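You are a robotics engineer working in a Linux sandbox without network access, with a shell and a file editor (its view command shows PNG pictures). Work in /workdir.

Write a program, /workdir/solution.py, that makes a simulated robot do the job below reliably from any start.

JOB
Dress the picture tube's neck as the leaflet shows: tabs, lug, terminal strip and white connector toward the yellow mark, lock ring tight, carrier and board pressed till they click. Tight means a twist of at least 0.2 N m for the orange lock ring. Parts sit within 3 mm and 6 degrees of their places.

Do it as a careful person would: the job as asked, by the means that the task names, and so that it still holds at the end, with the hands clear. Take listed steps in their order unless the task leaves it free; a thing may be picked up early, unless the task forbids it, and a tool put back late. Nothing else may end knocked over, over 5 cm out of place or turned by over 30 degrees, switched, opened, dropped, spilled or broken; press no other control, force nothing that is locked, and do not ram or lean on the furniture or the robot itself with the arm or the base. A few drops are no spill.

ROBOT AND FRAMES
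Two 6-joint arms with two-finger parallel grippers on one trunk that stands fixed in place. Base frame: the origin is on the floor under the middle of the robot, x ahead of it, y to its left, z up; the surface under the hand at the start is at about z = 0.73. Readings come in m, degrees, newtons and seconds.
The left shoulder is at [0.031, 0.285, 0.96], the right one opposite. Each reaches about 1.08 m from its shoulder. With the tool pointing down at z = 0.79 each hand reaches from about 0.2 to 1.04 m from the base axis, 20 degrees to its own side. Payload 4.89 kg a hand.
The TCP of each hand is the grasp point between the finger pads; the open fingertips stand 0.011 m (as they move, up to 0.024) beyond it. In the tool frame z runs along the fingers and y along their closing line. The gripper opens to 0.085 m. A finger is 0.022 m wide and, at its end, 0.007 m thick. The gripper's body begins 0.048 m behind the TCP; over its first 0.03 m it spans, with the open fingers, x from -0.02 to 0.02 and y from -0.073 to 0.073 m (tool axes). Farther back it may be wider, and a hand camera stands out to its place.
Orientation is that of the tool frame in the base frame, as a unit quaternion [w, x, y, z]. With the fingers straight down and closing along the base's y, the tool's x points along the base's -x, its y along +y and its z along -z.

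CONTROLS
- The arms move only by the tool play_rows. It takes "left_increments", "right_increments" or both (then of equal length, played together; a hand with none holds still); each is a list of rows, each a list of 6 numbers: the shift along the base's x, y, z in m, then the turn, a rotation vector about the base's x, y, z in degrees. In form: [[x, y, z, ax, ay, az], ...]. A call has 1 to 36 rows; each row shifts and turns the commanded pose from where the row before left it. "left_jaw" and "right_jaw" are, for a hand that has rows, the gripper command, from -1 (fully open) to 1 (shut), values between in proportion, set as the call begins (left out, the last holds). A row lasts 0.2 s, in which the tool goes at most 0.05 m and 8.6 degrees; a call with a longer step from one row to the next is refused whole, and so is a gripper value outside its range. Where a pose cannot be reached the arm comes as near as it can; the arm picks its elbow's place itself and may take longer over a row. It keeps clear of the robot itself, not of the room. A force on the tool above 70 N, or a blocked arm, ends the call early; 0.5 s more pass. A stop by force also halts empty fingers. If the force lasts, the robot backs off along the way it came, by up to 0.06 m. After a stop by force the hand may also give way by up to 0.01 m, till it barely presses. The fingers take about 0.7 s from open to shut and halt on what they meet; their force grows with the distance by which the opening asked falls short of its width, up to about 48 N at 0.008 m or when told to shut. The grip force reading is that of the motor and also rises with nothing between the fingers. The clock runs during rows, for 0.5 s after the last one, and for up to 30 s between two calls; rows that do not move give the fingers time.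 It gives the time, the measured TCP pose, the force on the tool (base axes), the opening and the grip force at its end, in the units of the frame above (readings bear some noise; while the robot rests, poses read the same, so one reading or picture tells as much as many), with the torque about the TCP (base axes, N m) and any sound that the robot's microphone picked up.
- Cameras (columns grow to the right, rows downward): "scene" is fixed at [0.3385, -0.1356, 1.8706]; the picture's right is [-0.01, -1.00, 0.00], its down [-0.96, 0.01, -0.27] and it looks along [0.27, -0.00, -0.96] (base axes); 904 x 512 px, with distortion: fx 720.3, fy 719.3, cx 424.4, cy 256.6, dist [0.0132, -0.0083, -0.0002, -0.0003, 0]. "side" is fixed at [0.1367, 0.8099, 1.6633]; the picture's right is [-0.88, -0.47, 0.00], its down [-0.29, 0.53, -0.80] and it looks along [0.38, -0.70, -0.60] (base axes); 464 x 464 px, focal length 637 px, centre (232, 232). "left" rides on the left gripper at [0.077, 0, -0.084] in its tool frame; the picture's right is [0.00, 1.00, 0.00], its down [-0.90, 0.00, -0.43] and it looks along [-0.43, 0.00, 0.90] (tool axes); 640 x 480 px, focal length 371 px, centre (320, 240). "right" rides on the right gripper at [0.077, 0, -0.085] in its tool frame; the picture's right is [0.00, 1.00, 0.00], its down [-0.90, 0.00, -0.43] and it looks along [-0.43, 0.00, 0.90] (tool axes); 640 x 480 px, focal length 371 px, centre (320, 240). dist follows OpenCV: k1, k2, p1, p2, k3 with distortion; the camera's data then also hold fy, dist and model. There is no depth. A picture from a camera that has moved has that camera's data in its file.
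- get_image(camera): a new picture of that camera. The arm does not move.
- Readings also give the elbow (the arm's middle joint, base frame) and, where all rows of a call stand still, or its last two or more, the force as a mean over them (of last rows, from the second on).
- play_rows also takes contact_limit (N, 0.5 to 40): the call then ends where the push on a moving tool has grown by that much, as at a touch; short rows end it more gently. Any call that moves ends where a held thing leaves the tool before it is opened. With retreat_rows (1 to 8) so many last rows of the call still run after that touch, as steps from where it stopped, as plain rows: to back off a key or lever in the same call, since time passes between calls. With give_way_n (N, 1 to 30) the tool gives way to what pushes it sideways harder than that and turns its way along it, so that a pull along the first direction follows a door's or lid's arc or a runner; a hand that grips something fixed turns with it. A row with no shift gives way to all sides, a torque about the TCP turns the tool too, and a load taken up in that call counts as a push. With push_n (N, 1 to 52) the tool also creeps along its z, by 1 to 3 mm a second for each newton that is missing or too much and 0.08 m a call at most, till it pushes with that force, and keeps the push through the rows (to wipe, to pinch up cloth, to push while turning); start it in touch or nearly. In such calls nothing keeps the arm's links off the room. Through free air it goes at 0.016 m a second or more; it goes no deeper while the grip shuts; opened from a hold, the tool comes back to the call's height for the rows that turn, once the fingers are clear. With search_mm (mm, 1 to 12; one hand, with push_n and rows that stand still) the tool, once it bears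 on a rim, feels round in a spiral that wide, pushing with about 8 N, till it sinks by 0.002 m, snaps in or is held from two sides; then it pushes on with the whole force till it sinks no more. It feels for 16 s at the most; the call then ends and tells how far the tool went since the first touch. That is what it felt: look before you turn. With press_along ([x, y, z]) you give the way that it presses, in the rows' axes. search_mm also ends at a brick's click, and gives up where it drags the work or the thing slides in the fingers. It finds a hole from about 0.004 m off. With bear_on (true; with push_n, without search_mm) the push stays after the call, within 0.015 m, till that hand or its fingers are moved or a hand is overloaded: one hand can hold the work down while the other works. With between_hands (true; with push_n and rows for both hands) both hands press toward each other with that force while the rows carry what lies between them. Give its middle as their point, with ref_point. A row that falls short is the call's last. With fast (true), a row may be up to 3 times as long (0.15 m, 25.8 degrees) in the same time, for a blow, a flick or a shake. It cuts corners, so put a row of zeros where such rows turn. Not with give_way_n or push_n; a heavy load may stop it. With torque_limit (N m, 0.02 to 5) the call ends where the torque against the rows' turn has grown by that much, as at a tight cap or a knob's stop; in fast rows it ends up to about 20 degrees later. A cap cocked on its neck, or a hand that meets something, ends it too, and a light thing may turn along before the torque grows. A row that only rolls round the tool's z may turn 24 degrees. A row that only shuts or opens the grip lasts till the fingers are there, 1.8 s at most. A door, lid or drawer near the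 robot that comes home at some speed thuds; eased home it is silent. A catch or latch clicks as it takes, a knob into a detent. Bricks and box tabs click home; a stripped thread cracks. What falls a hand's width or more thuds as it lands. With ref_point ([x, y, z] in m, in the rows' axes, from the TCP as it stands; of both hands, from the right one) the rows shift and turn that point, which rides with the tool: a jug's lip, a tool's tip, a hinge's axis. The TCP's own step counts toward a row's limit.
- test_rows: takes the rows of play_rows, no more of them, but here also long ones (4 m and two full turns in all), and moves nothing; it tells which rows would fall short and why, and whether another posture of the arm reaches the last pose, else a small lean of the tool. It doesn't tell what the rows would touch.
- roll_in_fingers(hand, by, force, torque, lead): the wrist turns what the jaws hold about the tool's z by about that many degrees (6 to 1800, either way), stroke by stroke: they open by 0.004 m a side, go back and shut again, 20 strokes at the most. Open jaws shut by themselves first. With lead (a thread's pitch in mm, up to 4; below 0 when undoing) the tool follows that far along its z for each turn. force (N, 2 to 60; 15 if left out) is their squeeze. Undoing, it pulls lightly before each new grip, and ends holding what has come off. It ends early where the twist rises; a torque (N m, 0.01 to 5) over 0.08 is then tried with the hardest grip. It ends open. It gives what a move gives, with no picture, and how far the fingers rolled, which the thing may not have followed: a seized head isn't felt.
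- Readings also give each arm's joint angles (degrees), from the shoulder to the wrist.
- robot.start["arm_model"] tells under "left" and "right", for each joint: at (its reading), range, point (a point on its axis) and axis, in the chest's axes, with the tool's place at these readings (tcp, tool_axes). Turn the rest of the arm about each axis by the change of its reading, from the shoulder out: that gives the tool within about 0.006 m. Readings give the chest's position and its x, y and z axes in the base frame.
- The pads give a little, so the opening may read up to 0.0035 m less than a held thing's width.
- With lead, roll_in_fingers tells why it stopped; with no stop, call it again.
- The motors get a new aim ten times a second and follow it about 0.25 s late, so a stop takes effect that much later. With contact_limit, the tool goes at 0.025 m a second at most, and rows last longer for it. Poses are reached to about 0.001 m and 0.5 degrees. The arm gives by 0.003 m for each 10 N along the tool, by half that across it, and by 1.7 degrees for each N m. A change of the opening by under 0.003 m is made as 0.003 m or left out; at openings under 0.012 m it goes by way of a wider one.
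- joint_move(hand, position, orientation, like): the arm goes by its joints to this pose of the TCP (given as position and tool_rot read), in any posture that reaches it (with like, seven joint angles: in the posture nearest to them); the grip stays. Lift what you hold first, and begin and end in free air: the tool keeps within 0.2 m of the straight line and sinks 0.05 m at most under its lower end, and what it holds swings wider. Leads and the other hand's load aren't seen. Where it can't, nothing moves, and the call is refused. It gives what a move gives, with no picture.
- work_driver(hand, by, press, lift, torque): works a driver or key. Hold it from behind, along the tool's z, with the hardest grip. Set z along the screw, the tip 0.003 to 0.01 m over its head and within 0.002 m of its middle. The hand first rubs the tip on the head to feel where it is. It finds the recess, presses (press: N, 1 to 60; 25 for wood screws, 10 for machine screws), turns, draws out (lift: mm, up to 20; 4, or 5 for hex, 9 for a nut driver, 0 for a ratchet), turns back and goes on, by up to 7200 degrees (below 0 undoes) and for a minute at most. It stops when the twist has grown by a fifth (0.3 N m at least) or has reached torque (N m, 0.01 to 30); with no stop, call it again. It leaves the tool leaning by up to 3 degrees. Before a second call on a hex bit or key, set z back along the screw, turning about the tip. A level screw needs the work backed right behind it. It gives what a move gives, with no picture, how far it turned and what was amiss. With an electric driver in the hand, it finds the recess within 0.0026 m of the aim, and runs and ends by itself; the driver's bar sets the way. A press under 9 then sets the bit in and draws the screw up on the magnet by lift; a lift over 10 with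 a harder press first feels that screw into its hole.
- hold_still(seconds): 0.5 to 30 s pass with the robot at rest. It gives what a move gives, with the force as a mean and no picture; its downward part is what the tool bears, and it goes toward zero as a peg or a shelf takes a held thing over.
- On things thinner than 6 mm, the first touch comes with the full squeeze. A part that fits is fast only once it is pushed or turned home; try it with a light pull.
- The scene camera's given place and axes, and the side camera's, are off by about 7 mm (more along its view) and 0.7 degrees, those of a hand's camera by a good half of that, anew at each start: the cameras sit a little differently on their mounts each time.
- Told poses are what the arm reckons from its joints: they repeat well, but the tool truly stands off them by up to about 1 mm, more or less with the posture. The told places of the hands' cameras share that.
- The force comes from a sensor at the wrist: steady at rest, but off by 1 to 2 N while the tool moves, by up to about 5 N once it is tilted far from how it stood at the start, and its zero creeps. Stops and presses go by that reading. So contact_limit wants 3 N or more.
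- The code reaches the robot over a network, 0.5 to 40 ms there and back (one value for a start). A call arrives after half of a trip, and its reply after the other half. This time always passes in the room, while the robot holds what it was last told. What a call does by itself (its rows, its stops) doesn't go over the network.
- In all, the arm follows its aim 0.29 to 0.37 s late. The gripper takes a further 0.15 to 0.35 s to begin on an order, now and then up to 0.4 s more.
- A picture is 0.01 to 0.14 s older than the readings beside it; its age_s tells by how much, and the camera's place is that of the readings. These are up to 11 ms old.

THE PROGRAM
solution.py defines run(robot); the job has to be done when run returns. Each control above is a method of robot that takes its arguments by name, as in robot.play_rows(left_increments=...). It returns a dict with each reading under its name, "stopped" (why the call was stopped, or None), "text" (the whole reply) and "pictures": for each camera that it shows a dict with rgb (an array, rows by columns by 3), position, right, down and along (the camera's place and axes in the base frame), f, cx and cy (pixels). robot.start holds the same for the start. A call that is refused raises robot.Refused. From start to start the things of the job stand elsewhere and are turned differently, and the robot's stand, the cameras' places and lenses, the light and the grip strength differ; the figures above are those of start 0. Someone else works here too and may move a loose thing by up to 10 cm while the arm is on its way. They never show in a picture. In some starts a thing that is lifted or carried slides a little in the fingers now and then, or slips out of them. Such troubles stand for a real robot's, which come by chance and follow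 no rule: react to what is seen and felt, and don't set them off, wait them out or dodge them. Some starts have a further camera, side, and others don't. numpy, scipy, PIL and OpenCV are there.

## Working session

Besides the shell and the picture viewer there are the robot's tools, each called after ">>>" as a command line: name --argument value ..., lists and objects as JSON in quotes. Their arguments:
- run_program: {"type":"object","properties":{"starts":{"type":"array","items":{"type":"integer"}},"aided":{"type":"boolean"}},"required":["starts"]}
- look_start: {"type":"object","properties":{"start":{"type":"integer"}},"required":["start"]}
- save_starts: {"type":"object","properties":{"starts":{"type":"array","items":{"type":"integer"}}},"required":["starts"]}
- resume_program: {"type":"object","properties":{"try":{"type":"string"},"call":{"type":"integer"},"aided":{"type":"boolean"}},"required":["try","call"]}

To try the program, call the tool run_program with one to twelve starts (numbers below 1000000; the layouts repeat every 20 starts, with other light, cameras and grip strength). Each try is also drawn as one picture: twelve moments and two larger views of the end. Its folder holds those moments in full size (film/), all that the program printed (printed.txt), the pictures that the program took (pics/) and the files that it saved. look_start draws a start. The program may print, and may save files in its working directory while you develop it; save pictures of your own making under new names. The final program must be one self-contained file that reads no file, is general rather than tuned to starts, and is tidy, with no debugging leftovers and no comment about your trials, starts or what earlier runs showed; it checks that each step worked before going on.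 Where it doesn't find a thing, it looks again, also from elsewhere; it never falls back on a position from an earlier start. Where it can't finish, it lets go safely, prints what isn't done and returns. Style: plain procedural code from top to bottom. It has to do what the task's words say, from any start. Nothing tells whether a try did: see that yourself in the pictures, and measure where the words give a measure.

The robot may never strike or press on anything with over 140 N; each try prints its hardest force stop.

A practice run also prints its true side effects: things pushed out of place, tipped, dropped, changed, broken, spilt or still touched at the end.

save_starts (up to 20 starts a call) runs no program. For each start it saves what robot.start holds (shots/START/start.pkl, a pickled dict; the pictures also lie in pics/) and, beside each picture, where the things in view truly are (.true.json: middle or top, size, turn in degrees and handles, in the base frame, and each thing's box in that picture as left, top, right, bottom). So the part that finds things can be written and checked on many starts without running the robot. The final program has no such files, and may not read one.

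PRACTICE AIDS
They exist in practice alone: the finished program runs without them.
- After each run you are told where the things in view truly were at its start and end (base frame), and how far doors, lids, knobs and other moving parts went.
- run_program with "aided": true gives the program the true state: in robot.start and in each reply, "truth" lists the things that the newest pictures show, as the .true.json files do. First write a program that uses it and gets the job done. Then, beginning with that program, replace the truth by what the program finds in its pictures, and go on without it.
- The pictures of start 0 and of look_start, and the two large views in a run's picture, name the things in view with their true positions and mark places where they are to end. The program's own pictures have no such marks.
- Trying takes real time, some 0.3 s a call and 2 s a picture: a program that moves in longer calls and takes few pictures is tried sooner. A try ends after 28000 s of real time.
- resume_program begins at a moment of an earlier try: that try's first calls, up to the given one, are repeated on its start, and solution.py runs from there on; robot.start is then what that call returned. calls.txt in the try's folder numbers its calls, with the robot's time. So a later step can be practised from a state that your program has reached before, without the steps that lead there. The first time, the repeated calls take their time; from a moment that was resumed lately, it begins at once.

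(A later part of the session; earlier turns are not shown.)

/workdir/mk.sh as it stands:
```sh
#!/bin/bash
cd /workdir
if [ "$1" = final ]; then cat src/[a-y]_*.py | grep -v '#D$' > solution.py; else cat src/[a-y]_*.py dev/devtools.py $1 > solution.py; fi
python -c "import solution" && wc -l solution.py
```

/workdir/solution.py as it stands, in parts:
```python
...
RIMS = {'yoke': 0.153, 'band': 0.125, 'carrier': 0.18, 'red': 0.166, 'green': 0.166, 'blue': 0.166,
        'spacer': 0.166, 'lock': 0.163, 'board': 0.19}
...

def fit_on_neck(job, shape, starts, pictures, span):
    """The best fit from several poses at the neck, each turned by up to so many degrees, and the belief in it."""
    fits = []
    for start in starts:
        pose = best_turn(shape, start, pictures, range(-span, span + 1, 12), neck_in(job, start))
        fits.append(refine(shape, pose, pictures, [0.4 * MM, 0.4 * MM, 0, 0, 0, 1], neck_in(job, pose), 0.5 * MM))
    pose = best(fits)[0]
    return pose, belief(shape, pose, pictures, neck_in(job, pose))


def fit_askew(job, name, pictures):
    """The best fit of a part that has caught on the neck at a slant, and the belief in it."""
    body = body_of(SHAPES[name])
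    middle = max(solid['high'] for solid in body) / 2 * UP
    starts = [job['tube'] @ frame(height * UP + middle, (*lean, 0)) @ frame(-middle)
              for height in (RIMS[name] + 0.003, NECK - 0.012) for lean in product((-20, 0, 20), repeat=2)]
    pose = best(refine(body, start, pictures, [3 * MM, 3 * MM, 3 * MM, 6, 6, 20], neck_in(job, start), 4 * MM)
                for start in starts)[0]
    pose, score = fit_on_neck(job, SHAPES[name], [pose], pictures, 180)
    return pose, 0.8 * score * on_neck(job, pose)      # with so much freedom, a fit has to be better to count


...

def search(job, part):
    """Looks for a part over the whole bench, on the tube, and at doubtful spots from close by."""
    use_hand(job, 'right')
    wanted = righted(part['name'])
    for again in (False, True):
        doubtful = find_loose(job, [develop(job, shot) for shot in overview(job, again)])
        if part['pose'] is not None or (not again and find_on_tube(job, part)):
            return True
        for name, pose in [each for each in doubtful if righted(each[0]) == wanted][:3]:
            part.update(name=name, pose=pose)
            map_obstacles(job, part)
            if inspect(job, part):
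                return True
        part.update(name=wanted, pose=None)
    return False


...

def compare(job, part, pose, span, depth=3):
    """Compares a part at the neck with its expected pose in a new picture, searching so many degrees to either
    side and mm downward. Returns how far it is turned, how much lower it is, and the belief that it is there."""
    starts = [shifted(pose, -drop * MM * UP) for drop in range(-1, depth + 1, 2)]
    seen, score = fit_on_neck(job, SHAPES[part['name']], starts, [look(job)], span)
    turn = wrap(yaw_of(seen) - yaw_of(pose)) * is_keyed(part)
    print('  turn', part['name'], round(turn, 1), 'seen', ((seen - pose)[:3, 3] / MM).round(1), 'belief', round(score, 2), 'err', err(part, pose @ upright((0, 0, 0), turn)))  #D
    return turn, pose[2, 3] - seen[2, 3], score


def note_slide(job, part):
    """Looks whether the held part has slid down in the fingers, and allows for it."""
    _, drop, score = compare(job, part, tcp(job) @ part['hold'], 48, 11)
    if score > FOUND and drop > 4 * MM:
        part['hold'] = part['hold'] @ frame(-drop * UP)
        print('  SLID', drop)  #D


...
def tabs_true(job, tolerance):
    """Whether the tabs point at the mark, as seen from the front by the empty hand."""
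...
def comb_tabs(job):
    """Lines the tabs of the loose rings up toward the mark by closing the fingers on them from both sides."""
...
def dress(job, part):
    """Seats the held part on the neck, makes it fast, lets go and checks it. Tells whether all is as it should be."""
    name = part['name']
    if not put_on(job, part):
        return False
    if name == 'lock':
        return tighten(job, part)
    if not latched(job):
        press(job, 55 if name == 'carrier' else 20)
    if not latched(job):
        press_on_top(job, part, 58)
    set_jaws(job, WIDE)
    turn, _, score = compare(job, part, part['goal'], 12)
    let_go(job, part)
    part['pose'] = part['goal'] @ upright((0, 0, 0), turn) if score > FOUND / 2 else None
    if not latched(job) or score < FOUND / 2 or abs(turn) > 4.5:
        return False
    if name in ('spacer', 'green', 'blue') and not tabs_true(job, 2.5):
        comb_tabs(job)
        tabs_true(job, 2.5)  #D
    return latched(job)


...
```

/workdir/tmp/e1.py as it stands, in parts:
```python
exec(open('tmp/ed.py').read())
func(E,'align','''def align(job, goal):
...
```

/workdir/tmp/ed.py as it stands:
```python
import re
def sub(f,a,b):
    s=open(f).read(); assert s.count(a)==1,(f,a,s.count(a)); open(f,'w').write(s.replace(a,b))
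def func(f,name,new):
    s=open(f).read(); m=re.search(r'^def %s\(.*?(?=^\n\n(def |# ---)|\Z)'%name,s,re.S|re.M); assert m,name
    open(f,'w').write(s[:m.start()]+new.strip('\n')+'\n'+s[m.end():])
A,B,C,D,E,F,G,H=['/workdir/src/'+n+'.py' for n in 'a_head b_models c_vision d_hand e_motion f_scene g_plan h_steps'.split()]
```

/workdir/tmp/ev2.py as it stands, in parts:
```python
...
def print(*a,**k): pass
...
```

>>> run_program --starts '[181,183,185,187,190,192,196,198]' --aided true

```text
start 181: the program ran to its end; ended at 1033 s after 711 calls; force stops 0; side effects: none; picture: runs/071_start181/film.png
truly, at the start (base frame, m): black degaussing coil middle [0.735, -0.45, 0.747], turned -90.0 degrees; copper deflection yoke middle [0.71, -0.045, 0.752], turned -20.0 degrees; steel clamp band middle [0.546, -0.02, 0.756], turned -130.0 degrees; red magnet ring middle [0.627, -0.372, 0.754], turned -40.0 degrees; white spacer ring middle [0.549, 0.053, 0.754], turned -90.0 degrees; green magnet ring middle [0.625, -0.026, 0.754], turned -65.0 degrees; white spacer ring middle [0.631, -0.443, 0.754], turned -90.0 degrees; blue magnet ring middle [0.544, -0.363, 0.754], turned -125.0 degrees; black ring carrier middle [0.631, 0.053, 0.771], turned 90.0 degrees; orange lock ring middle [0.549, -0.443, 0.757], turned 90.0 degrees; green neck board middle [0.553, 0.117, 0.74], turned 82.0 degrees; folded teal t-shirt middle [0.483, 0.333, 0.759], turned -89.0 degrees
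truly, at the end (base frame, m): black degaussing coil middle [0.63, -0.195, 0.777], turned -88.0 degrees; copper deflection yoke middle [0.63, -0.195, 0.833], turned -91.0 degrees; steel clamp band middle [0.627, -0.195, 0.849], turned -89.0 degrees; red magnet ring middle [0.624, -0.195, 0.862], turned -89.0 degrees; white spacer ring middle [0.63, -0.194, 0.877], turned -89.0 degrees; green magnet ring middle [0.623, -0.195, 0.872], turned -89.0 degrees; white spacer ring middle [0.63, -0.194, 0.867], turned -84.0 degrees; blue magnet ring middle [0.624, -0.195, 0.882], turned -88.0 degrees; black ring carrier middle [0.63, -0.195, 0.875], turned 97.0 degrees; orange lock ring middle [0.63, -0.195, 0.889], turned 66.0 degrees; green neck board middle [0.63, -0.195, 0.922], turned -89.0 degrees; folded teal t-shirt middle [0.483, 0.333, 0.759], turned -89.0 degrees; folded teal t-shirt middle [0.491, 0.336, 0.739], turned -91.0 degrees
                                                                                                                                                                                                                                                                                                                                                                                                                                                                                                                                                                                                                                                                                                                                                                                                                                                                                                                                                                                                                                                                                                                                                                                                                                                                                                                                                                                                                                                                                                      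                                                                                                                                                                                                                                                                                                                                                                                                                                                                                                                                                                                                                                                                                                                                                                                                                                                                                                                                                                                                                                                                                            .

start 183: the program ran to its end; ended at 894 s after 606 calls; force stops 0; side effects: none; picture: runs/071_start183/film.png
truly, at the start (base frame, m): black degaussing coil middle [0.825, -0.44, 0.742], turned 162.0 degrees; copper deflection yoke middle [0.76, 0.005, 0.752], turned -20.0 degrees; steel clamp band middle [0.596, 0.03, 0.756], turned -130.0 degrees; red magnet ring middle [0.677, -0.322, 0.754], turned -40.0 degrees; white spacer ring middle [0.599, 0.103, 0.754], turned -90.0 degrees; green magnet ring middle [0.675, 0.024, 0.754], turned -65.0 degrees; white spacer ring middle [0.681, -0.393, 0.754], turned -90.0 degrees; blue magnet ring middle [0.594, -0.313, 0.754], turned -125.0 degrees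; black ring carrier middle [0.681, 0.103, 0.771], turned 90.0 degrees; orange lock ring middle [0.599, -0.393, 0.757], turned 90.0 degrees; green neck board middle [0.585, -0.031, 0.74], turned 146.0 degrees; folded teal t-shirt middle [0.533, 0.383, 0.759], turned -89.0 degrees; folded teal t-shirt middle [0.541, 0.386, 0.739], turned -91.0 degrees
truly, at the end (base frame, m): black degaussing coil middle [0.68, -0.144, 0.777], turned 89.0 degrees; copper deflection yoke middle [0.68, -0.145, 0.833], turned -91.0 degrees; steel clamp band middle [0.676, -0.144, 0.849], turned -89.0 degrees; red magnet ring middle [0.674, -0.145, 0.862], turned -89.0 degrees; white spacer ring middle [0.68, -0.145, 0.877], turned -92.0 degrees; green magnet ring middle [0.673, -0.145, 0.872], turned -90.0 degrees; white spacer ring middle [0.68, -0.144, 0.867], turned -90.0 degrees; blue magnet ring middle [0.673, -0.144, 0.882], turned -90.0 degrees; black ring carrier middle [0.68, -0.145, 0.875], turned 84.0 degrees; orange lock ring middle [0.68, -0.145, 0.889], turned 62.0 degrees; green neck board middle [0.68, -0.145, 0.922], turned -90.0 degrees; folded teal t-shirt middle [0.533, 0.383, 0.759], turned -89.0 degrees; folded teal t-shirt middle [0.541, 0.386, 0.739], turned -91.0 degrees
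                                                                                                                                                                                                                                                                                                                                                                                                                                                                                                                                                                                                                                                                                                                                                                                                                                                                                                                                                                                                                                                                                                                                                                                                                                                                                                                                                                                                                                                                                                                                                                                                                                                                                                                                                                                                                                                                                                                                                                                                                                                                                                                                                                                                                                                                                                                                                                                                                                                                                                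                                                                                                  .

start 185: the program ran to its end; ended at 884 s after 586 calls; force stops 0; side effects: none; picture: runs/071_start185/film.png
truly, at the start (base frame, m): black degaussing coil middle [0.859, -0.445, 0.741], turned 11.0 degrees; copper deflection yoke middle [0.76, 0.005, 0.752], turned -20.0 degrees; steel clamp band middle [0.596, 0.03, 0.756], turned -130.0 degrees; red magnet ring middle [0.677, -0.322, 0.754], turned -40.0 degrees; white spacer ring middle [0.599, 0.103, 0.754], turned -90.0 degrees; green magnet ring middle [0.675, 0.024, 0.754], turned -65.0 degrees; white spacer ring middle [0.681, -0.393, 0.754], turned -90.0 degrees; blue magnet ring middle [0.594, -0.313, 0.754], turned -125.0 degrees; black ring carrier middle [0.681, 0.103, 0.771], turned 90.0 degrees; orange lock ring middle [0.599, -0.393, 0.757], turned 90.0 degrees; green neck board middle [0.765, 0.1, 0.74], turned -70.0 degrees
truly, at the end (base frame, m): black degaussing coil middle [0.679, -0.145, 0.777], turned 92.0 degrees; copper deflection yoke middle [0.68, -0.145, 0.833], turned -91.0 degrees; steel clamp band middle [0.677, -0.145, 0.849], turned -92.0 degrees; red magnet ring middle [0.674, -0.145, 0.862], turned -89.0 degrees; white spacer ring middle [0.68, -0.145, 0.877], turned -88.0 degrees; green magnet ring middle [0.673, -0.145, 0.872], turned -89.0 degrees; white spacer ring middle [0.68, -0.145, 0.867], turned -86.0 degrees; blue magnet ring middle [0.673, -0.145, 0.882], turned -90.0 degrees; black ring carrier middle [0.68, -0.145, 0.875], turned 83.0 degrees; orange lock ring middle [0.68, -0.145, 0.889], turned 75.0 degrees; green neck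 board middle [0.68, -0.145, 0.922], turned -90.0 degrees; folded teal t-shirt middle [0.533, 0.383, 0.759], turned -89.0 degrees; folded teal t-shirt middle [0.541, 0.386, 0.739], turned -91.0 degrees
                                                                                                                                                                                                                                                                                                                                                                                                                                                                                                                                                                                                                                                                                                                                                                                                                                                                                                                                                                                                                                                                                                                                                                                                                                                                                                                                                                                                                                                                                                                                                                                                                                                                                                                                                                                                                                                                                                                                                                                                                                                                                                                                                                                                                                                                                      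                                                                                                                                                                                                                                                                                                            .

start 187: the program ran to its end; ended at 895 s after 626 calls; force stops 0; side effects: none; picture: runs/071_start187/film.png
truly, at the start (base frame, m): black degaussing coil middle [0.793, -0.588, 0.735], turned -156.0 degrees; copper deflection yoke middle [0.71, -0.095, 0.752], turned -20.0 degrees; steel clamp band middle [0.546, -0.07, 0.756], turned -130.0 degrees; red magnet ring middle [0.627, -0.422, 0.754], turned -40.0 degrees; white spacer ring middle [0.549, 0.003, 0.754], turned -90.0 degrees; green magnet ring middle [0.625, -0.076, 0.754], turned -65.0 degrees; white spacer ring middle [0.631, -0.493, 0.754], turned -90.0 degrees; blue magnet ring middle [0.544, -0.413, 0.754], turned -125.0 degrees; black ring carrier middle [0.631, 0.003, 0.771], turned 90.0 degrees; orange lock ring middle [0.549, -0.493, 0.757], turned 90.0 degrees; green neck board middle [0.783, 0.06, 0.74], turned -175.0 degrees; folded teal t-shirt middle [0.483, 0.283, 0.759], turned -89.0 degrees; folded teal t-shirt middle [0.491, 0.286, 0.739], turned -91.0 degrees
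truly, at the end (base frame, m): black degaussing coil middle [0.631, -0.244, 0.777], turned -89.0 degrees; copper deflection yoke middle [0.63, -0.245, 0.833], turned -90.0 degrees; steel clamp band middle [0.626, -0.245, 0.849], turned -90.0 degrees; red magnet ring middle [0.624, -0.245, 0.862], turned -90.0 degrees; white spacer ring middle [0.63, -0.245, 0.877], turned -88.0 degrees; green magnet ring middle [0.623, -0.245, 0.872], turned -91.0 degrees; white spacer ring middle [0.63, -0.244, 0.867], turned -86.0 degrees; blue magnet ring middle [0.624, -0.245, 0.882], turned -90.0 degrees; black ring carrier middle [0.63, -0.245, 0.875], turned 79.0 degrees; orange lock ring middle [0.63, -0.245, 0.889], turned 71.0 degrees; green neck board middle [0.63, -0.245, 0.922], turned -90.0 degrees; folded teal t-shirt middle [0.483, 0.283, 0.759], turned -89.0 degrees; folded teal t-shirt middle [0.491, 0.286, 0.739], turned -91.0 degrees
                                                                                                                                                                                                                                                                                                                                                                                                                                                                                                                                                                                                                                                                                                                                                                                                                                                                                                                                                                                                                                                                                                                                                                                                                                                                                                                                                                                                                                                                                                     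                                                                                                                                                                                                                                                                                                                                                                                                                                                                                                                                                                                                                                                                                                                                                                                                                                                                                                                                                                                                                                                                                             .

start 190: the program ran to its end; ended at 856 s after 591 calls; force stops 0; side effects: none; picture: runs/071_start190/film.png
truly, at the start (base frame, m): black degaussing coil middle [0.778, -0.589, 0.735], turned -13.0 degrees; copper deflection yoke middle [0.71, -0.095, 0.752], turned -20.0 degrees; steel clamp band middle [0.546, -0.071, 0.756], turned -130.0 degrees; red magnet ring middle [0.627, -0.422, 0.754], turned -40.0 degrees; white spacer ring middle [0.549, 0.003, 0.754], turned -90.0 degrees; green magnet ring middle [0.625, -0.076, 0.754], turned -65.0 degrees; white spacer ring middle [0.631, -0.493, 0.754], turned -90.0 degrees; blue magnet ring middle [0.544, -0.413, 0.754], turned -125.0 degrees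; black ring carrier middle [0.631, 0.003, 0.771], turned 90.0 degrees; orange lock ring middle [0.549, -0.493, 0.757], turned 90.0 degrees; green neck board middle [0.685, 0.061, 0.74], turned -80.0 degrees
truly, at the end (base frame, m): black degaussing coil middle [0.63, -0.245, 0.777], turned -89.0 degrees; copper deflection yoke middle [0.63, -0.245, 0.833], turned -90.0 degrees; steel clamp band middle [0.627, -0.245, 0.849], turned -89.0 degrees; red magnet ring middle [0.623, -0.245, 0.862], turned -92.0 degrees; white spacer ring middle [0.63, -0.245, 0.877], turned -107.0 degrees; green magnet ring middle [0.623, -0.244, 0.872], turned -92.0 degrees; white spacer ring middle [0.63, -0.245, 0.867], turned -82.0 degrees; blue magnet ring middle [0.624, -0.245, 0.882], turned -91.0 degrees; black ring carrier middle [0.63, -0.245, 0.875], turned 94.0 degrees; orange lock ring middle [0.63, -0.245, 0.889], turned 84.0 degrees; green neck board middle [0.63, -0.245, 0.922], turned -90.0 degrees; folded teal t-shirt middle [0.484, 0.283, 0.759], turned -89.0 degrees; folded teal t-shirt middle [0.491, 0.286, 0.739], turned -91.0 degrees
                                                                                                                                                                                                                                                                                                                                                                                                                                                                                                                                                                                                                                                                                                                                                                                                                                                                                                                                                                                                                                                                                                                                                                                                                                                                                     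                                                                                                                                                                                                                                                                                                                                                                                                                                                                                                                                                                                                                                                                                                                                                                                                                                                                                                                                                                                                                                                                                                                                                                                                                                                                                                             .

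start 192: the program ran to its end; ended at 914 s after 626 calls; force stops 0; side effects: none; picture: runs/071_start192/film.png
truly, at the start (base frame, m): black degaussing coil middle [0.854, -0.414, 0.742], turned 136.0 degrees; copper deflection yoke middle [0.76, 0.005, 0.752], turned -20.0 degrees; steel clamp band middle [0.596, 0.029, 0.756], turned -130.0 degrees; red magnet ring middle [0.677, -0.322, 0.754], turned -40.0 degrees; white spacer ring middle [0.599, 0.103, 0.754], turned -90.0 degrees; green magnet ring middle [0.675, 0.024, 0.754], turned -65.0 degrees; white spacer ring middle [0.681, -0.393, 0.754], turned -90.0 degrees; blue magnet ring middle [0.594, -0.313, 0.754], turned -125.0 degrees; black ring carrier middle [0.681, 0.103, 0.771], turned 90.0 degrees; orange lock ring middle [0.599, -0.393, 0.757], turned 90.0 degrees; green neck board middle [0.878, 0.164, 0.74], turned 62.0 degrees
truly, at the end (base frame, m): black degaussing coil middle [0.679, -0.144, 0.777], turned -88.0 degrees; copper deflection yoke middle [0.68, -0.145, 0.833], turned -92.0 degrees; steel clamp band middle [0.677, -0.145, 0.849], turned -89.0 degrees; red magnet ring middle [0.673, -0.145, 0.862], turned -89.0 degrees; white spacer ring middle [0.68, -0.145, 0.877], turned -95.0 degrees; green magnet ring middle [0.673, -0.145, 0.872], turned -89.0 degrees; white spacer ring middle [0.68, -0.145, 0.867], turned -84.0 degrees; blue magnet ring middle [0.673, -0.144, 0.882], turned -89.0 degrees; black ring carrier middle [0.68, -0.145, 0.875], turned 89.0 degrees; orange lock ring middle [0.68, -0.145, 0.889], turned 88.0 degrees; green neck board middle [0.68, -0.145, 0.922], turned -90.0 degrees; folded teal t-shirt middle [0.534,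 0.383, 0.759], turned -89.0 degrees; folded teal t-shirt middle [0.541, 0.386, 0.739], turned -91.0 degrees
                                                                                                                                                                                                                                                                                                                                                                                                                                                                                                                                                                                                                                                                                                                                                                                                                                                                                                                                                                                                                                                                                                                                                                                                                                                                                                                                                                                                                                                                                                                                                                                                                                                                                                                                                                                                                                                                                                                                                                                                                                                                                                                                                                                                                                                                                                                                                                                   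                                                                                                                                                                                                               .

start 196: the program ran to its end; ended at 920 s after 702 calls; force stops 0; side effects: none; picture: runs/071_start196/film.png
truly, at the start (base frame, m): black degaussing coil middle [0.84, -0.456, 0.741], turned 24.0 degrees; copper deflection yoke middle [0.76, 0.005, 0.752], turned -20.0 degrees; steel clamp band middle [0.596, 0.029, 0.756], turned -130.0 degrees; red magnet ring middle [0.677, -0.322, 0.754], turned -40.0 degrees; white spacer ring middle [0.599, 0.103, 0.754], turned -90.0 degrees; green magnet ring middle [0.675, 0.024, 0.754], turned -65.0 degrees; white spacer ring middle [0.681, -0.393, 0.754], turned -90.0 degrees; blue magnet ring middle [0.594, -0.313, 0.754], turned -125.0 degrees; black ring carrier middle [0.681, 0.103, 0.771], turned 90.0 degrees; orange lock ring middle [0.599, -0.393, 0.757], turned 90.0 degrees; green neck board middle [0.795, 0.168, 0.74], turned 52.0 degrees; folded teal t-shirt middle [0.534, 0.383, 0.759], turned -89.0 degrees; folded teal t-shirt middle [0.541, 0.386, 0.739], turned -91.0 degrees
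truly, at the end (base frame, m): black degaussing coil middle [0.681, -0.145, 0.777], turned -91.0 degrees; copper deflection yoke middle [0.68, -0.145, 0.833], turned -90.0 degrees; steel clamp band middle [0.676, -0.145, 0.849], turned -90.0 degrees; red magnet ring middle [0.673, -0.145, 0.862], turned -90.0 degrees; white spacer ring middle [0.68, -0.145, 0.877], turned -81.0 degrees; green magnet ring middle [0.673, -0.145, 0.872], turned -91.0 degrees; white spacer ring middle [0.68, -0.145, 0.867], turned -83.0 degrees; blue magnet ring middle [0.674, -0.145, 0.882], turned -90.0 degrees; black ring carrier middle [0.68, -0.145, 0.875], turned 78.0 degrees; orange lock ring middle [0.68, -0.145, 0.889], turned 72.0 degrees; green neck board middle [0.68, -0.145, 0.922], turned -90.0 degrees; folded teal t-shirt middle [0.534, 0.383, 0.759], turned -89.0 degrees; folded teal t-shirt middle [0.541, 0.386, 0.739], turned -91.0 degrees
                                                                                                                                                                                                                                                                                                                                                                                                                                                                                                                                                                                                                                                                                                                                                                                                                                                                                                                                                                                                                                                                                                                                                                                                                                                                                                                                                                                                                                                                                                     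                                                                                                                                                                                                                                                                                                                                                                                                                                                                                                                                                                                                                                                                                                                                                                                                                                                                                                                                                                                                                                                                                             .

start 198: the program ran to its end; ended at 863 s after 591 calls; force stops 0; side effects: none; picture: runs/071_start198/film.png
truly, at the start (base frame, m): black degaussing coil middle [0.824, -0.442, 0.742], turned -50.0 degrees; copper deflection yoke middle [0.76, 0.005, 0.752], turned -20.0 degrees; steel clamp band middle [0.596, 0.029, 0.756], turned -130.0 degrees; red magnet ring middle [0.677, -0.322, 0.754], turned -40.0 degrees; white spacer ring middle [0.599, 0.103, 0.754], turned -90.0 degrees; green magnet ring middle [0.675, 0.024, 0.754], turned -65.0 degrees; white spacer ring middle [0.681, -0.393, 0.754], turned -90.0 degrees; blue magnet ring middle [0.594, -0.313, 0.754], turned -125.0 degrees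; black ring carrier middle [0.681, 0.103, 0.771], turned 90.0 degrees; orange lock ring middle [0.599, -0.393, 0.757], turned 90.0 degrees; green neck board middle [0.649, 0.161, 0.74], turned -177.0 degrees
truly, at the end (base frame, m): black degaussing coil middle [0.68, -0.145, 0.777], turned -91.0 degrees; copper deflection yoke middle [0.68, -0.145, 0.833], turned -89.0 degrees; steel clamp band middle [0.677, -0.145, 0.849], turned -89.0 degrees; red magnet ring middle [0.674, -0.145, 0.862], turned -89.0 degrees; white spacer ring middle [0.68, -0.145, 0.877], turned -92.0 degrees; green magnet ring middle [0.673, -0.145, 0.872], turned -90.0 degrees; white spacer ring middle [0.68, -0.145, 0.867], turned -92.0 degrees; blue magnet ring middle [0.674, -0.145, 0.882], turned -92.0 degrees; black ring carrier middle [0.68, -0.145, 0.875], turned 90.0 degrees; orange lock ring middle [0.68, -0.145, 0.889], turned 79.0 degrees; green neck board middle [0.68, -0.145, 0.922], turned -90.0 degrees; folded teal t-shirt middle [0.534, 0.383, 0.759], turned -89.0 degrees; folded teal t-shirt middle [0.541, 0.386, 0.739], turned -91.0 degrees
                                                                                                                                                                                                                                                                                                                                                                                                                                                                                                                                                                                                                                                                                                                                                                                                                                                                                                                                                                                                                                                                                                                                                                                                                                                                                     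                                                                                                                                                                                                                                                                                                                                                                                                                                                                                                                                                                                                                                                                                                                                                                                                                                                                                                                                                                                                                                                                                                                                                                                                                                                                                                             .
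```

```bash
cd /workdir; python tmp/anom.py 071 | grep -v "turn spacer" | sed "s/'A[a-z]*': [0-9]*,\? \?//g"
```

```text
== 071_start181
   yoke | >> 117 ['stopped in row 4 (right hand): the held thing left the tool; the commanded pose is now the measured ']
   yoke | inspect yoke right E[ 0.4 -0.1  0.6] 0.1 tilt 0/0 [0.58, 0.48] [(0.825, -25), (0.825, 30)]
   yoke | >> 147 ['stopped in row 4 (right hand): the held thing left the tool; the commanded pose is now the measured ']
   yoke | inspect yoke right E[ 1.  -0.5  0.3] -0.6 tilt 0/0 [0.46, 0.53] [(0.825, 54), (0.826, 0)]
   {'coilviews': 2, 'Syoke': 4, 'strokes': 4, 'deg': 1066, }
== 071_start183
   board | plan cost 6.0 0.036000000000000004 [ 0.019 -0.     0.039]
   board | >> 535 ['stopped in row 5 (right hand): the held thing left the tool; the commanded pose is now the measured ']
   board | loose [('board', None)]
   board | on tube board 0.61 E[ 0.1 -0.2 -2.6] 0.1 tilt 0/0
   {'coilviews': 1, 'strokes': 4, 'deg': 1066, }
== 071_start185
   coil | plan cost 5.92 0.022 [-0.022  0.067  0.022]
   {'coilviews': 3, 'strokes': 4, 'deg': 1063, }
== 071_start187
   yoke | down yoke 6.2 [ 0.2 -0.6 -1. ]
   band | down band 6.6 [ 0.3 -0.5  0.5]
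   {'coilviews': 4, 'strokes': 4, 'deg': 1064, }
== 071_start190
   coil | inspect coil right E[-0.8  0.6  0.4] 0.1 tilt 2/0 [0.63, 0.31] [(0.88, 8), (0.88, 64)]
   coil | plan cost 5.44 0.022 [0.024 0.063 0.027]
   {'coilviews': 3, 'strokes': 4, 'deg': 1057}
== 071_start192
   {'coilviews': 2, 'strokes': 4, 'deg': 1069}
== 071_start196
   yoke | SLID 0.0050000000000000044
   board | inspect board left E[-0.4 -0.1  1.9] 0.4 tilt 0/0 [0.7, 0.71] [(0.8, 18), (0.8, -37)]
   {'coilviews': 2, 'Sblue': 1, 'strokes': 4, 'deg': 1066, }
== 071_start198
   {'coilviews': 2, 'strokes': 4, 'deg': 1067, }
```

```bash
cd /workdir; for r in 071_start181 070_start160 021_start29; do echo == $r; sed -n '/STEP 1 /,/STEP 2 /p' runs/$r/printed.txt | grep -v ALIGN | cut -c1-150; done; echo; sed -n '/STEP 10 /,$p' runs/071_start183/printed.txt | grep -v ALIGN | cut -c1-150
```

```text
== 071_start181
STEP 1 yoke call 94 t 175 cpu 62
  inspect yoke right E[ 1.1  0.2 -0.4] -0.3 tilt 0/0 [0.52, 0.45] [(0.825, -11), (0.825, 70)]
  plan cost 0.23 0.042499999999999996 [ 0.   -0.    0.06]
  take yoke yaw 70 lean 0 off [ 0.1 -0.1 -0.3] 
   >> 117 ['stopped in row 4 (right hand): the held thing left the tool; the commanded pose is now the measured ']
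  loose []
  inspect yoke right E[ 0.4 -0.1  0.6] 0.1 tilt 0/0 [0.58, 0.48] [(0.825, -25), (0.825, 30)]
  plan cost 0.32 0.042499999999999996 [ 0.   -0.    0.06]
  take yoke yaw 30 lean 0 off [-0.1  0.1 -0.4] 
   >> 147 ['stopped in row 4 (right hand): the held thing left the tool; the commanded pose is now the measured ']
  loose []
  inspect yoke right E[ 1.  -0.5  0.3] -0.6 tilt 0/0 [0.46, 0.53] [(0.825, 54), (0.826, 0)]
  plan cost 0.65 0.042499999999999996 [ 0.   -0.    0.06]
  take yoke yaw -1 lean 0 off [ 0.2 -0.2  0.4] 
  turn yoke 0.3 seen [-0.1  0.6  1. ] belief 0.46 err E[ 0.6 -0.2 -0.1] 0.4 tilt 0/0
  turn yoke 0.3 seen [-0.3  0.7  1. ] belief 0.47 err E[ 0.6 -0.2  0.9] 0.4 tilt 0/0
  SNAG yoke 0.0015 [0. 0. 0.] [-0.2 -0.1] [-0.7 -5.2 -1.3] 198
  SNAG yoke 0.0 [0. 0. 0.] [ 0.2 -0.4] [-1.5 -2.5 -1.3] 200
  SNAG yoke -0.0005 [0.7 0.  0. ] [0.  0.2] [-4.2 -1.1 -0.4] 210
  SNAG yoke 0.0036 [0.4 0.6 0. ] [-0.1 -0.4] [-0.4 -0.6 -0.4] 220
  turn yoke 0.3 seen [ 0.1 -0.3 -1. ] belief 0.48 err E[0.7 0.1 0.3] 1.1 tilt 0/2
  down yoke 4.4 [ 0.8 -4.9  0.4]
  turn yoke -0.9 seen [-0.2  0.1  1. ] belief 0.57 err E[ 0.7  0.1 -0.4] 0.1 tilt 0/0
STEP 2 band call 232 t 388 cpu 117
== 070_start160
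STEP 1 yoke call 59 t 124 cpu 45
  inspect yoke right E[-0.1  0.4 -0.2] -0.3 tilt 0/0 [0.57, 0.47] [(0.825, -10), (0.824, 70)]
  plan cost 0.23 0.042499999999999996 [ 0.   -0.    0.06]
  take yoke yaw 70 lean 0 off [0.1 0.  0.2] 
   >> 75 ['heard: thud', 'stopped in row 8 (right hand): the held thing left the tool; the commanded pose is now the measured ']
  loose []
  inspect yoke right E[-0.2  0.2 -0.4] -0.6 tilt 0/0 [0.56, 0.47] [(0.825, -7), (0.825, 73)]
  plan cost 0.24 0.042499999999999996 [ 0.   -0.    0.06]
  take yoke yaw 73 lean 0 off [0.2 0.4 0.2] 
   >> 104 ['heard: thud', 'stopped in row 3 (right hand): the held thing left the tool; the commanded pose is now the measured ']
  loose []
  inspect yoke right E[ 0.3  0.3 -0.7] -0.6 tilt 0/0 [0.58, 0.44] [(0.825, -11), (0.825, 69)]
  plan cost 0.23 0.042499999999999996 [ 0.   -0.    0.06]
  take yoke yaw 69 lean 0 off [-0.2  0.1  0.2] 
  turn yoke 0.3 seen [-0.3  0.3 -1. ] belief 0.45 err E[ 0.6 -0.7 -0.5] 0.4 tilt 0/0
  turn yoke 0.4 seen [-0.3  0.6 -1. ] belief 0.46 err E[ 0.6 -0.7  0.5] 0.5 tilt 0/0
  turn yoke 0.2 seen [-1.2  0.8  1. ] belief 0.46 err E[ 0.  -0.5 -0.2] 0.2 tilt 0/1
  down yoke 4.6 [-0.7  0.2 -0.9]
  turn yoke -0.5 seen [-0.7  0.7  1. ] belief 0.56 err E[ 0.2 -0.6 -1.2] 0.5 tilt 0/0
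STEP 2 band call 147 t 271 cpu 88
== 021_start29
STEP 1 yoke call 82 t 137 cpu 27
  inspect yoke right E[ 0.5 -0.2 -0.1] -0.4 tilt 0/0 [0.54, 0.46] [(0.824, -10), (0.824, 69)]
  plan cost 0.23 0.042499999999999996 [ 0.   -0.    0.06]
  take yoke yaw 70 lean 0 off [ 0.1 -0.2 -0.4] 
   >> 98 ['stopped in row 4 (right hand): the held thing left the tool; the commanded pose is now the measured ']
  loose []
  inspect yoke right E[ 0.4 -0.2  0.1] -0.1 tilt 0/0 [0.51, 0.43] [(0.824, 7), (0.826, 117)]
  plan cost 0.39 0.042499999999999996 [ 0.   -0.    0.06]
  take yoke yaw 118 lean 0 off [ 0.4 -0.8 -0.9] 
  turn yoke 0.4 seen [-0.1  0.1 -1. ] belief 0.43 err E[ 0.9 -0.2 -0.2] -0.4 tilt 0/0
  turn yoke 0.1 seen [-0.   0.2 -1. ] belief 0.46 err E[-0.1 -0.4  0. ] 0.2 tilt 0/0
  down yoke 6.5 [ 0.5 -0.4 -1.5]
  turn yoke 0.7 seen [-0.1 -0.   1. ] belief 0.55 err E[ 0.4 -0.1 -0.5] 0.7 tilt 0/0
STEP 2 band call 146 t 222 cpu 37

STEP 10 board call 480 t 726 cpu 65
  inspect board right E[-0.3  0.2 -0.6] -0.2 tilt 0/0 [0.66, 0.74] [(0.8, -14), (0.8, -124)]
  plan cost 6.0 0.036000000000000004 [ 0.019 -0.     0.039]
  take board yaw -124 lean 0 off [ 0.1  0.1 -0.2] 
  inspect board right E[-0.7 -0.5 -0.7] -0.3 tilt 0/0 [0.7, 0.69] [(0.8, -55), (0.801, 0)]
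  plan cost 0.0 0.064 [ 0.    -0.     0.024]
  take board yaw 1 lean 0 off [-0.9  0.2 -1.1] 
   >> 535 ['stopped in row 5 (right hand): the held thing left the tool; the commanded pose is now the measured ']
  loose [('board', None)]
  on tube board 0.61 E[ 0.1 -0.2 -2.6] 0.1 tilt 0/0
  take board yaw 4 lean 0 off [-0.4  0.3 -0.7] 
  down board 0.2 [0.5 1.  0. ]
  press 0 [-3.6 -0.6 20.2] 0.0105 sank 0.0003
  press 1 [-5.  -1.  26.7] 0.015 sank 0.0018
  turn board -0.1 seen [ 0.3 -0.4 -1. ] belief 0.79 err E[ 0.2  0.1 -0.6] 0.1 tilt 0/0
Done.
real 964 cpu 74
                                                                                                                                                      
```

```bash
cd /workdir; python - <<'E'
import re
exec(open('tmp/ed.py').read())
sub(H,"""    if name in ('spacer', 'green', 'blue') and not tabs_true(job, 2.5):
        comb_tabs(job)
        tabs_true(job, 2.5)  #D
""","""    for _ in range(2):      # a ring may have dragged the ones beneath it round
        if name not in ('spacer', 'green', 'blue') or tabs_true(job, 2.5):
            break
        comb_tabs(job)
""")
s=open(H).read()
a=s.index('def fit_on_neck'); b=s.index('def search')
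s=s[:a]+re.sub(r'\bstart\b','guess',re.sub(r'\bstarts\b','guesses',s[a:b])).replace("\n              for height in (RIMS","\n               for height in (RIMS")+s[b:]
a=s.index('def compare'); b=s.index('def note_slide')
s=s[:a]+re.sub(r'\bstarts\b','guesses',s[a:b])+s[b:]
open(H,'w').write(s)
E
./mk.sh final; awk 'length>120' solution.py; grep -n "#" solution.py | grep -v -- "-----" | sed 's/.*# /# /' | cut -c1-130; python - <<'E'
import ast,collections
t=ast.parse(open('/workdir/solution.py').read())
names=collections.Counter(n.id for n in ast.walk(t) if isinstance(n,ast.Name) and isinstance(n.ctx,ast.Load))
for n in t.body:
    if isinstance(n,ast.FunctionDef):
        if not names[n.name]: print('unused fn',n.name)
        used={x.id for x in ast.walk(n) if isinstance(x,ast.Name) and isinstance(x.ctx,ast.Load)}
        for x in ast.walk(n):
            v=x.arg if isinstance(x,ast.arg) else x.id if isinstance(x,ast.Name) and isinstance(x.ctx,ast.Store) else None
            if v and v not in used and v!='_': print('unused var',n.name,v)
    elif isinstance(n,ast.Assign):
        for x in n.targets:
            if not names[x.id]: print('unused const',x.id)
E
```

```text
1593 solution.py
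# full opening of the jaws
# from the TCP back to the middle of the wrist
# how far a thing may reach up between the fingers, past the TCP
# room that the right forearm needs between the wrist and the bench's edge at the wall
# the wrist's safe range
# free air over the bench, where the two hands can meet
# belief from which a part counts as seen
# red, green and blue of the bench's mat in usual light
# Ranges of hue (degrees), saturation and brightness, after white balance.
# A part that has slipped out of the fingers may lie upside down. Its frame is then at the middle of its top.
# How high a loose part's frame may lie over the table (on a peg, a peg board or the bench), and how far it may lean.
# What the hands keep clear of.
# The leaflet's order, with the height of each part's seat over the table.
# The height of a part's underside where its bore meets the rim that it has to pass.
# height of the neck's tip
# of the lock ring's thread
# N m, well over the 0.2 that is asked for
# Where the fingers hold a part: its width there, and the fingertips' height over its underside, deep and shallow.
# these have play on the carrier, and wedge on it if they tip
# deep shade makes the mat as dark, but it stays greener
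# glare pales the board to the mat's green, but it stays the more colourful
# of the leaflet's face
# it may have keeled over to any side
# by its connector, where room is short
# of two like parts, the one that is due next counts as missing
# what it rests on tells its height as well as the pictures do
# with so much freedom, a fit has to be better to count
# a push mostly shifts the coil
# the flat fingers keep the board true
# The palm has to stay over the neck, and the fingers that hold a spacer over the wider ring beneath it.
# those have yet to be made fast
# the firmer pushes lay a ring flat that has tipped in the fingers
# a carrier that is out of its catch only spins along
# it binds before it can be down, so it sits askew
# a ring may have dragged the ones beneath it round
# a wedged ring comes free when its high side is pressed
# lifting a threaded lock ring would pull the carrier off
unused fn run
```

```bash
cd /workdir; cp solution.py final_v2.py; rm -rf src_v6; cp -r src src_v6; md5sum solution.py
```

```text
987accfbb5d68787d9bb6adab7321203  solution.py
```

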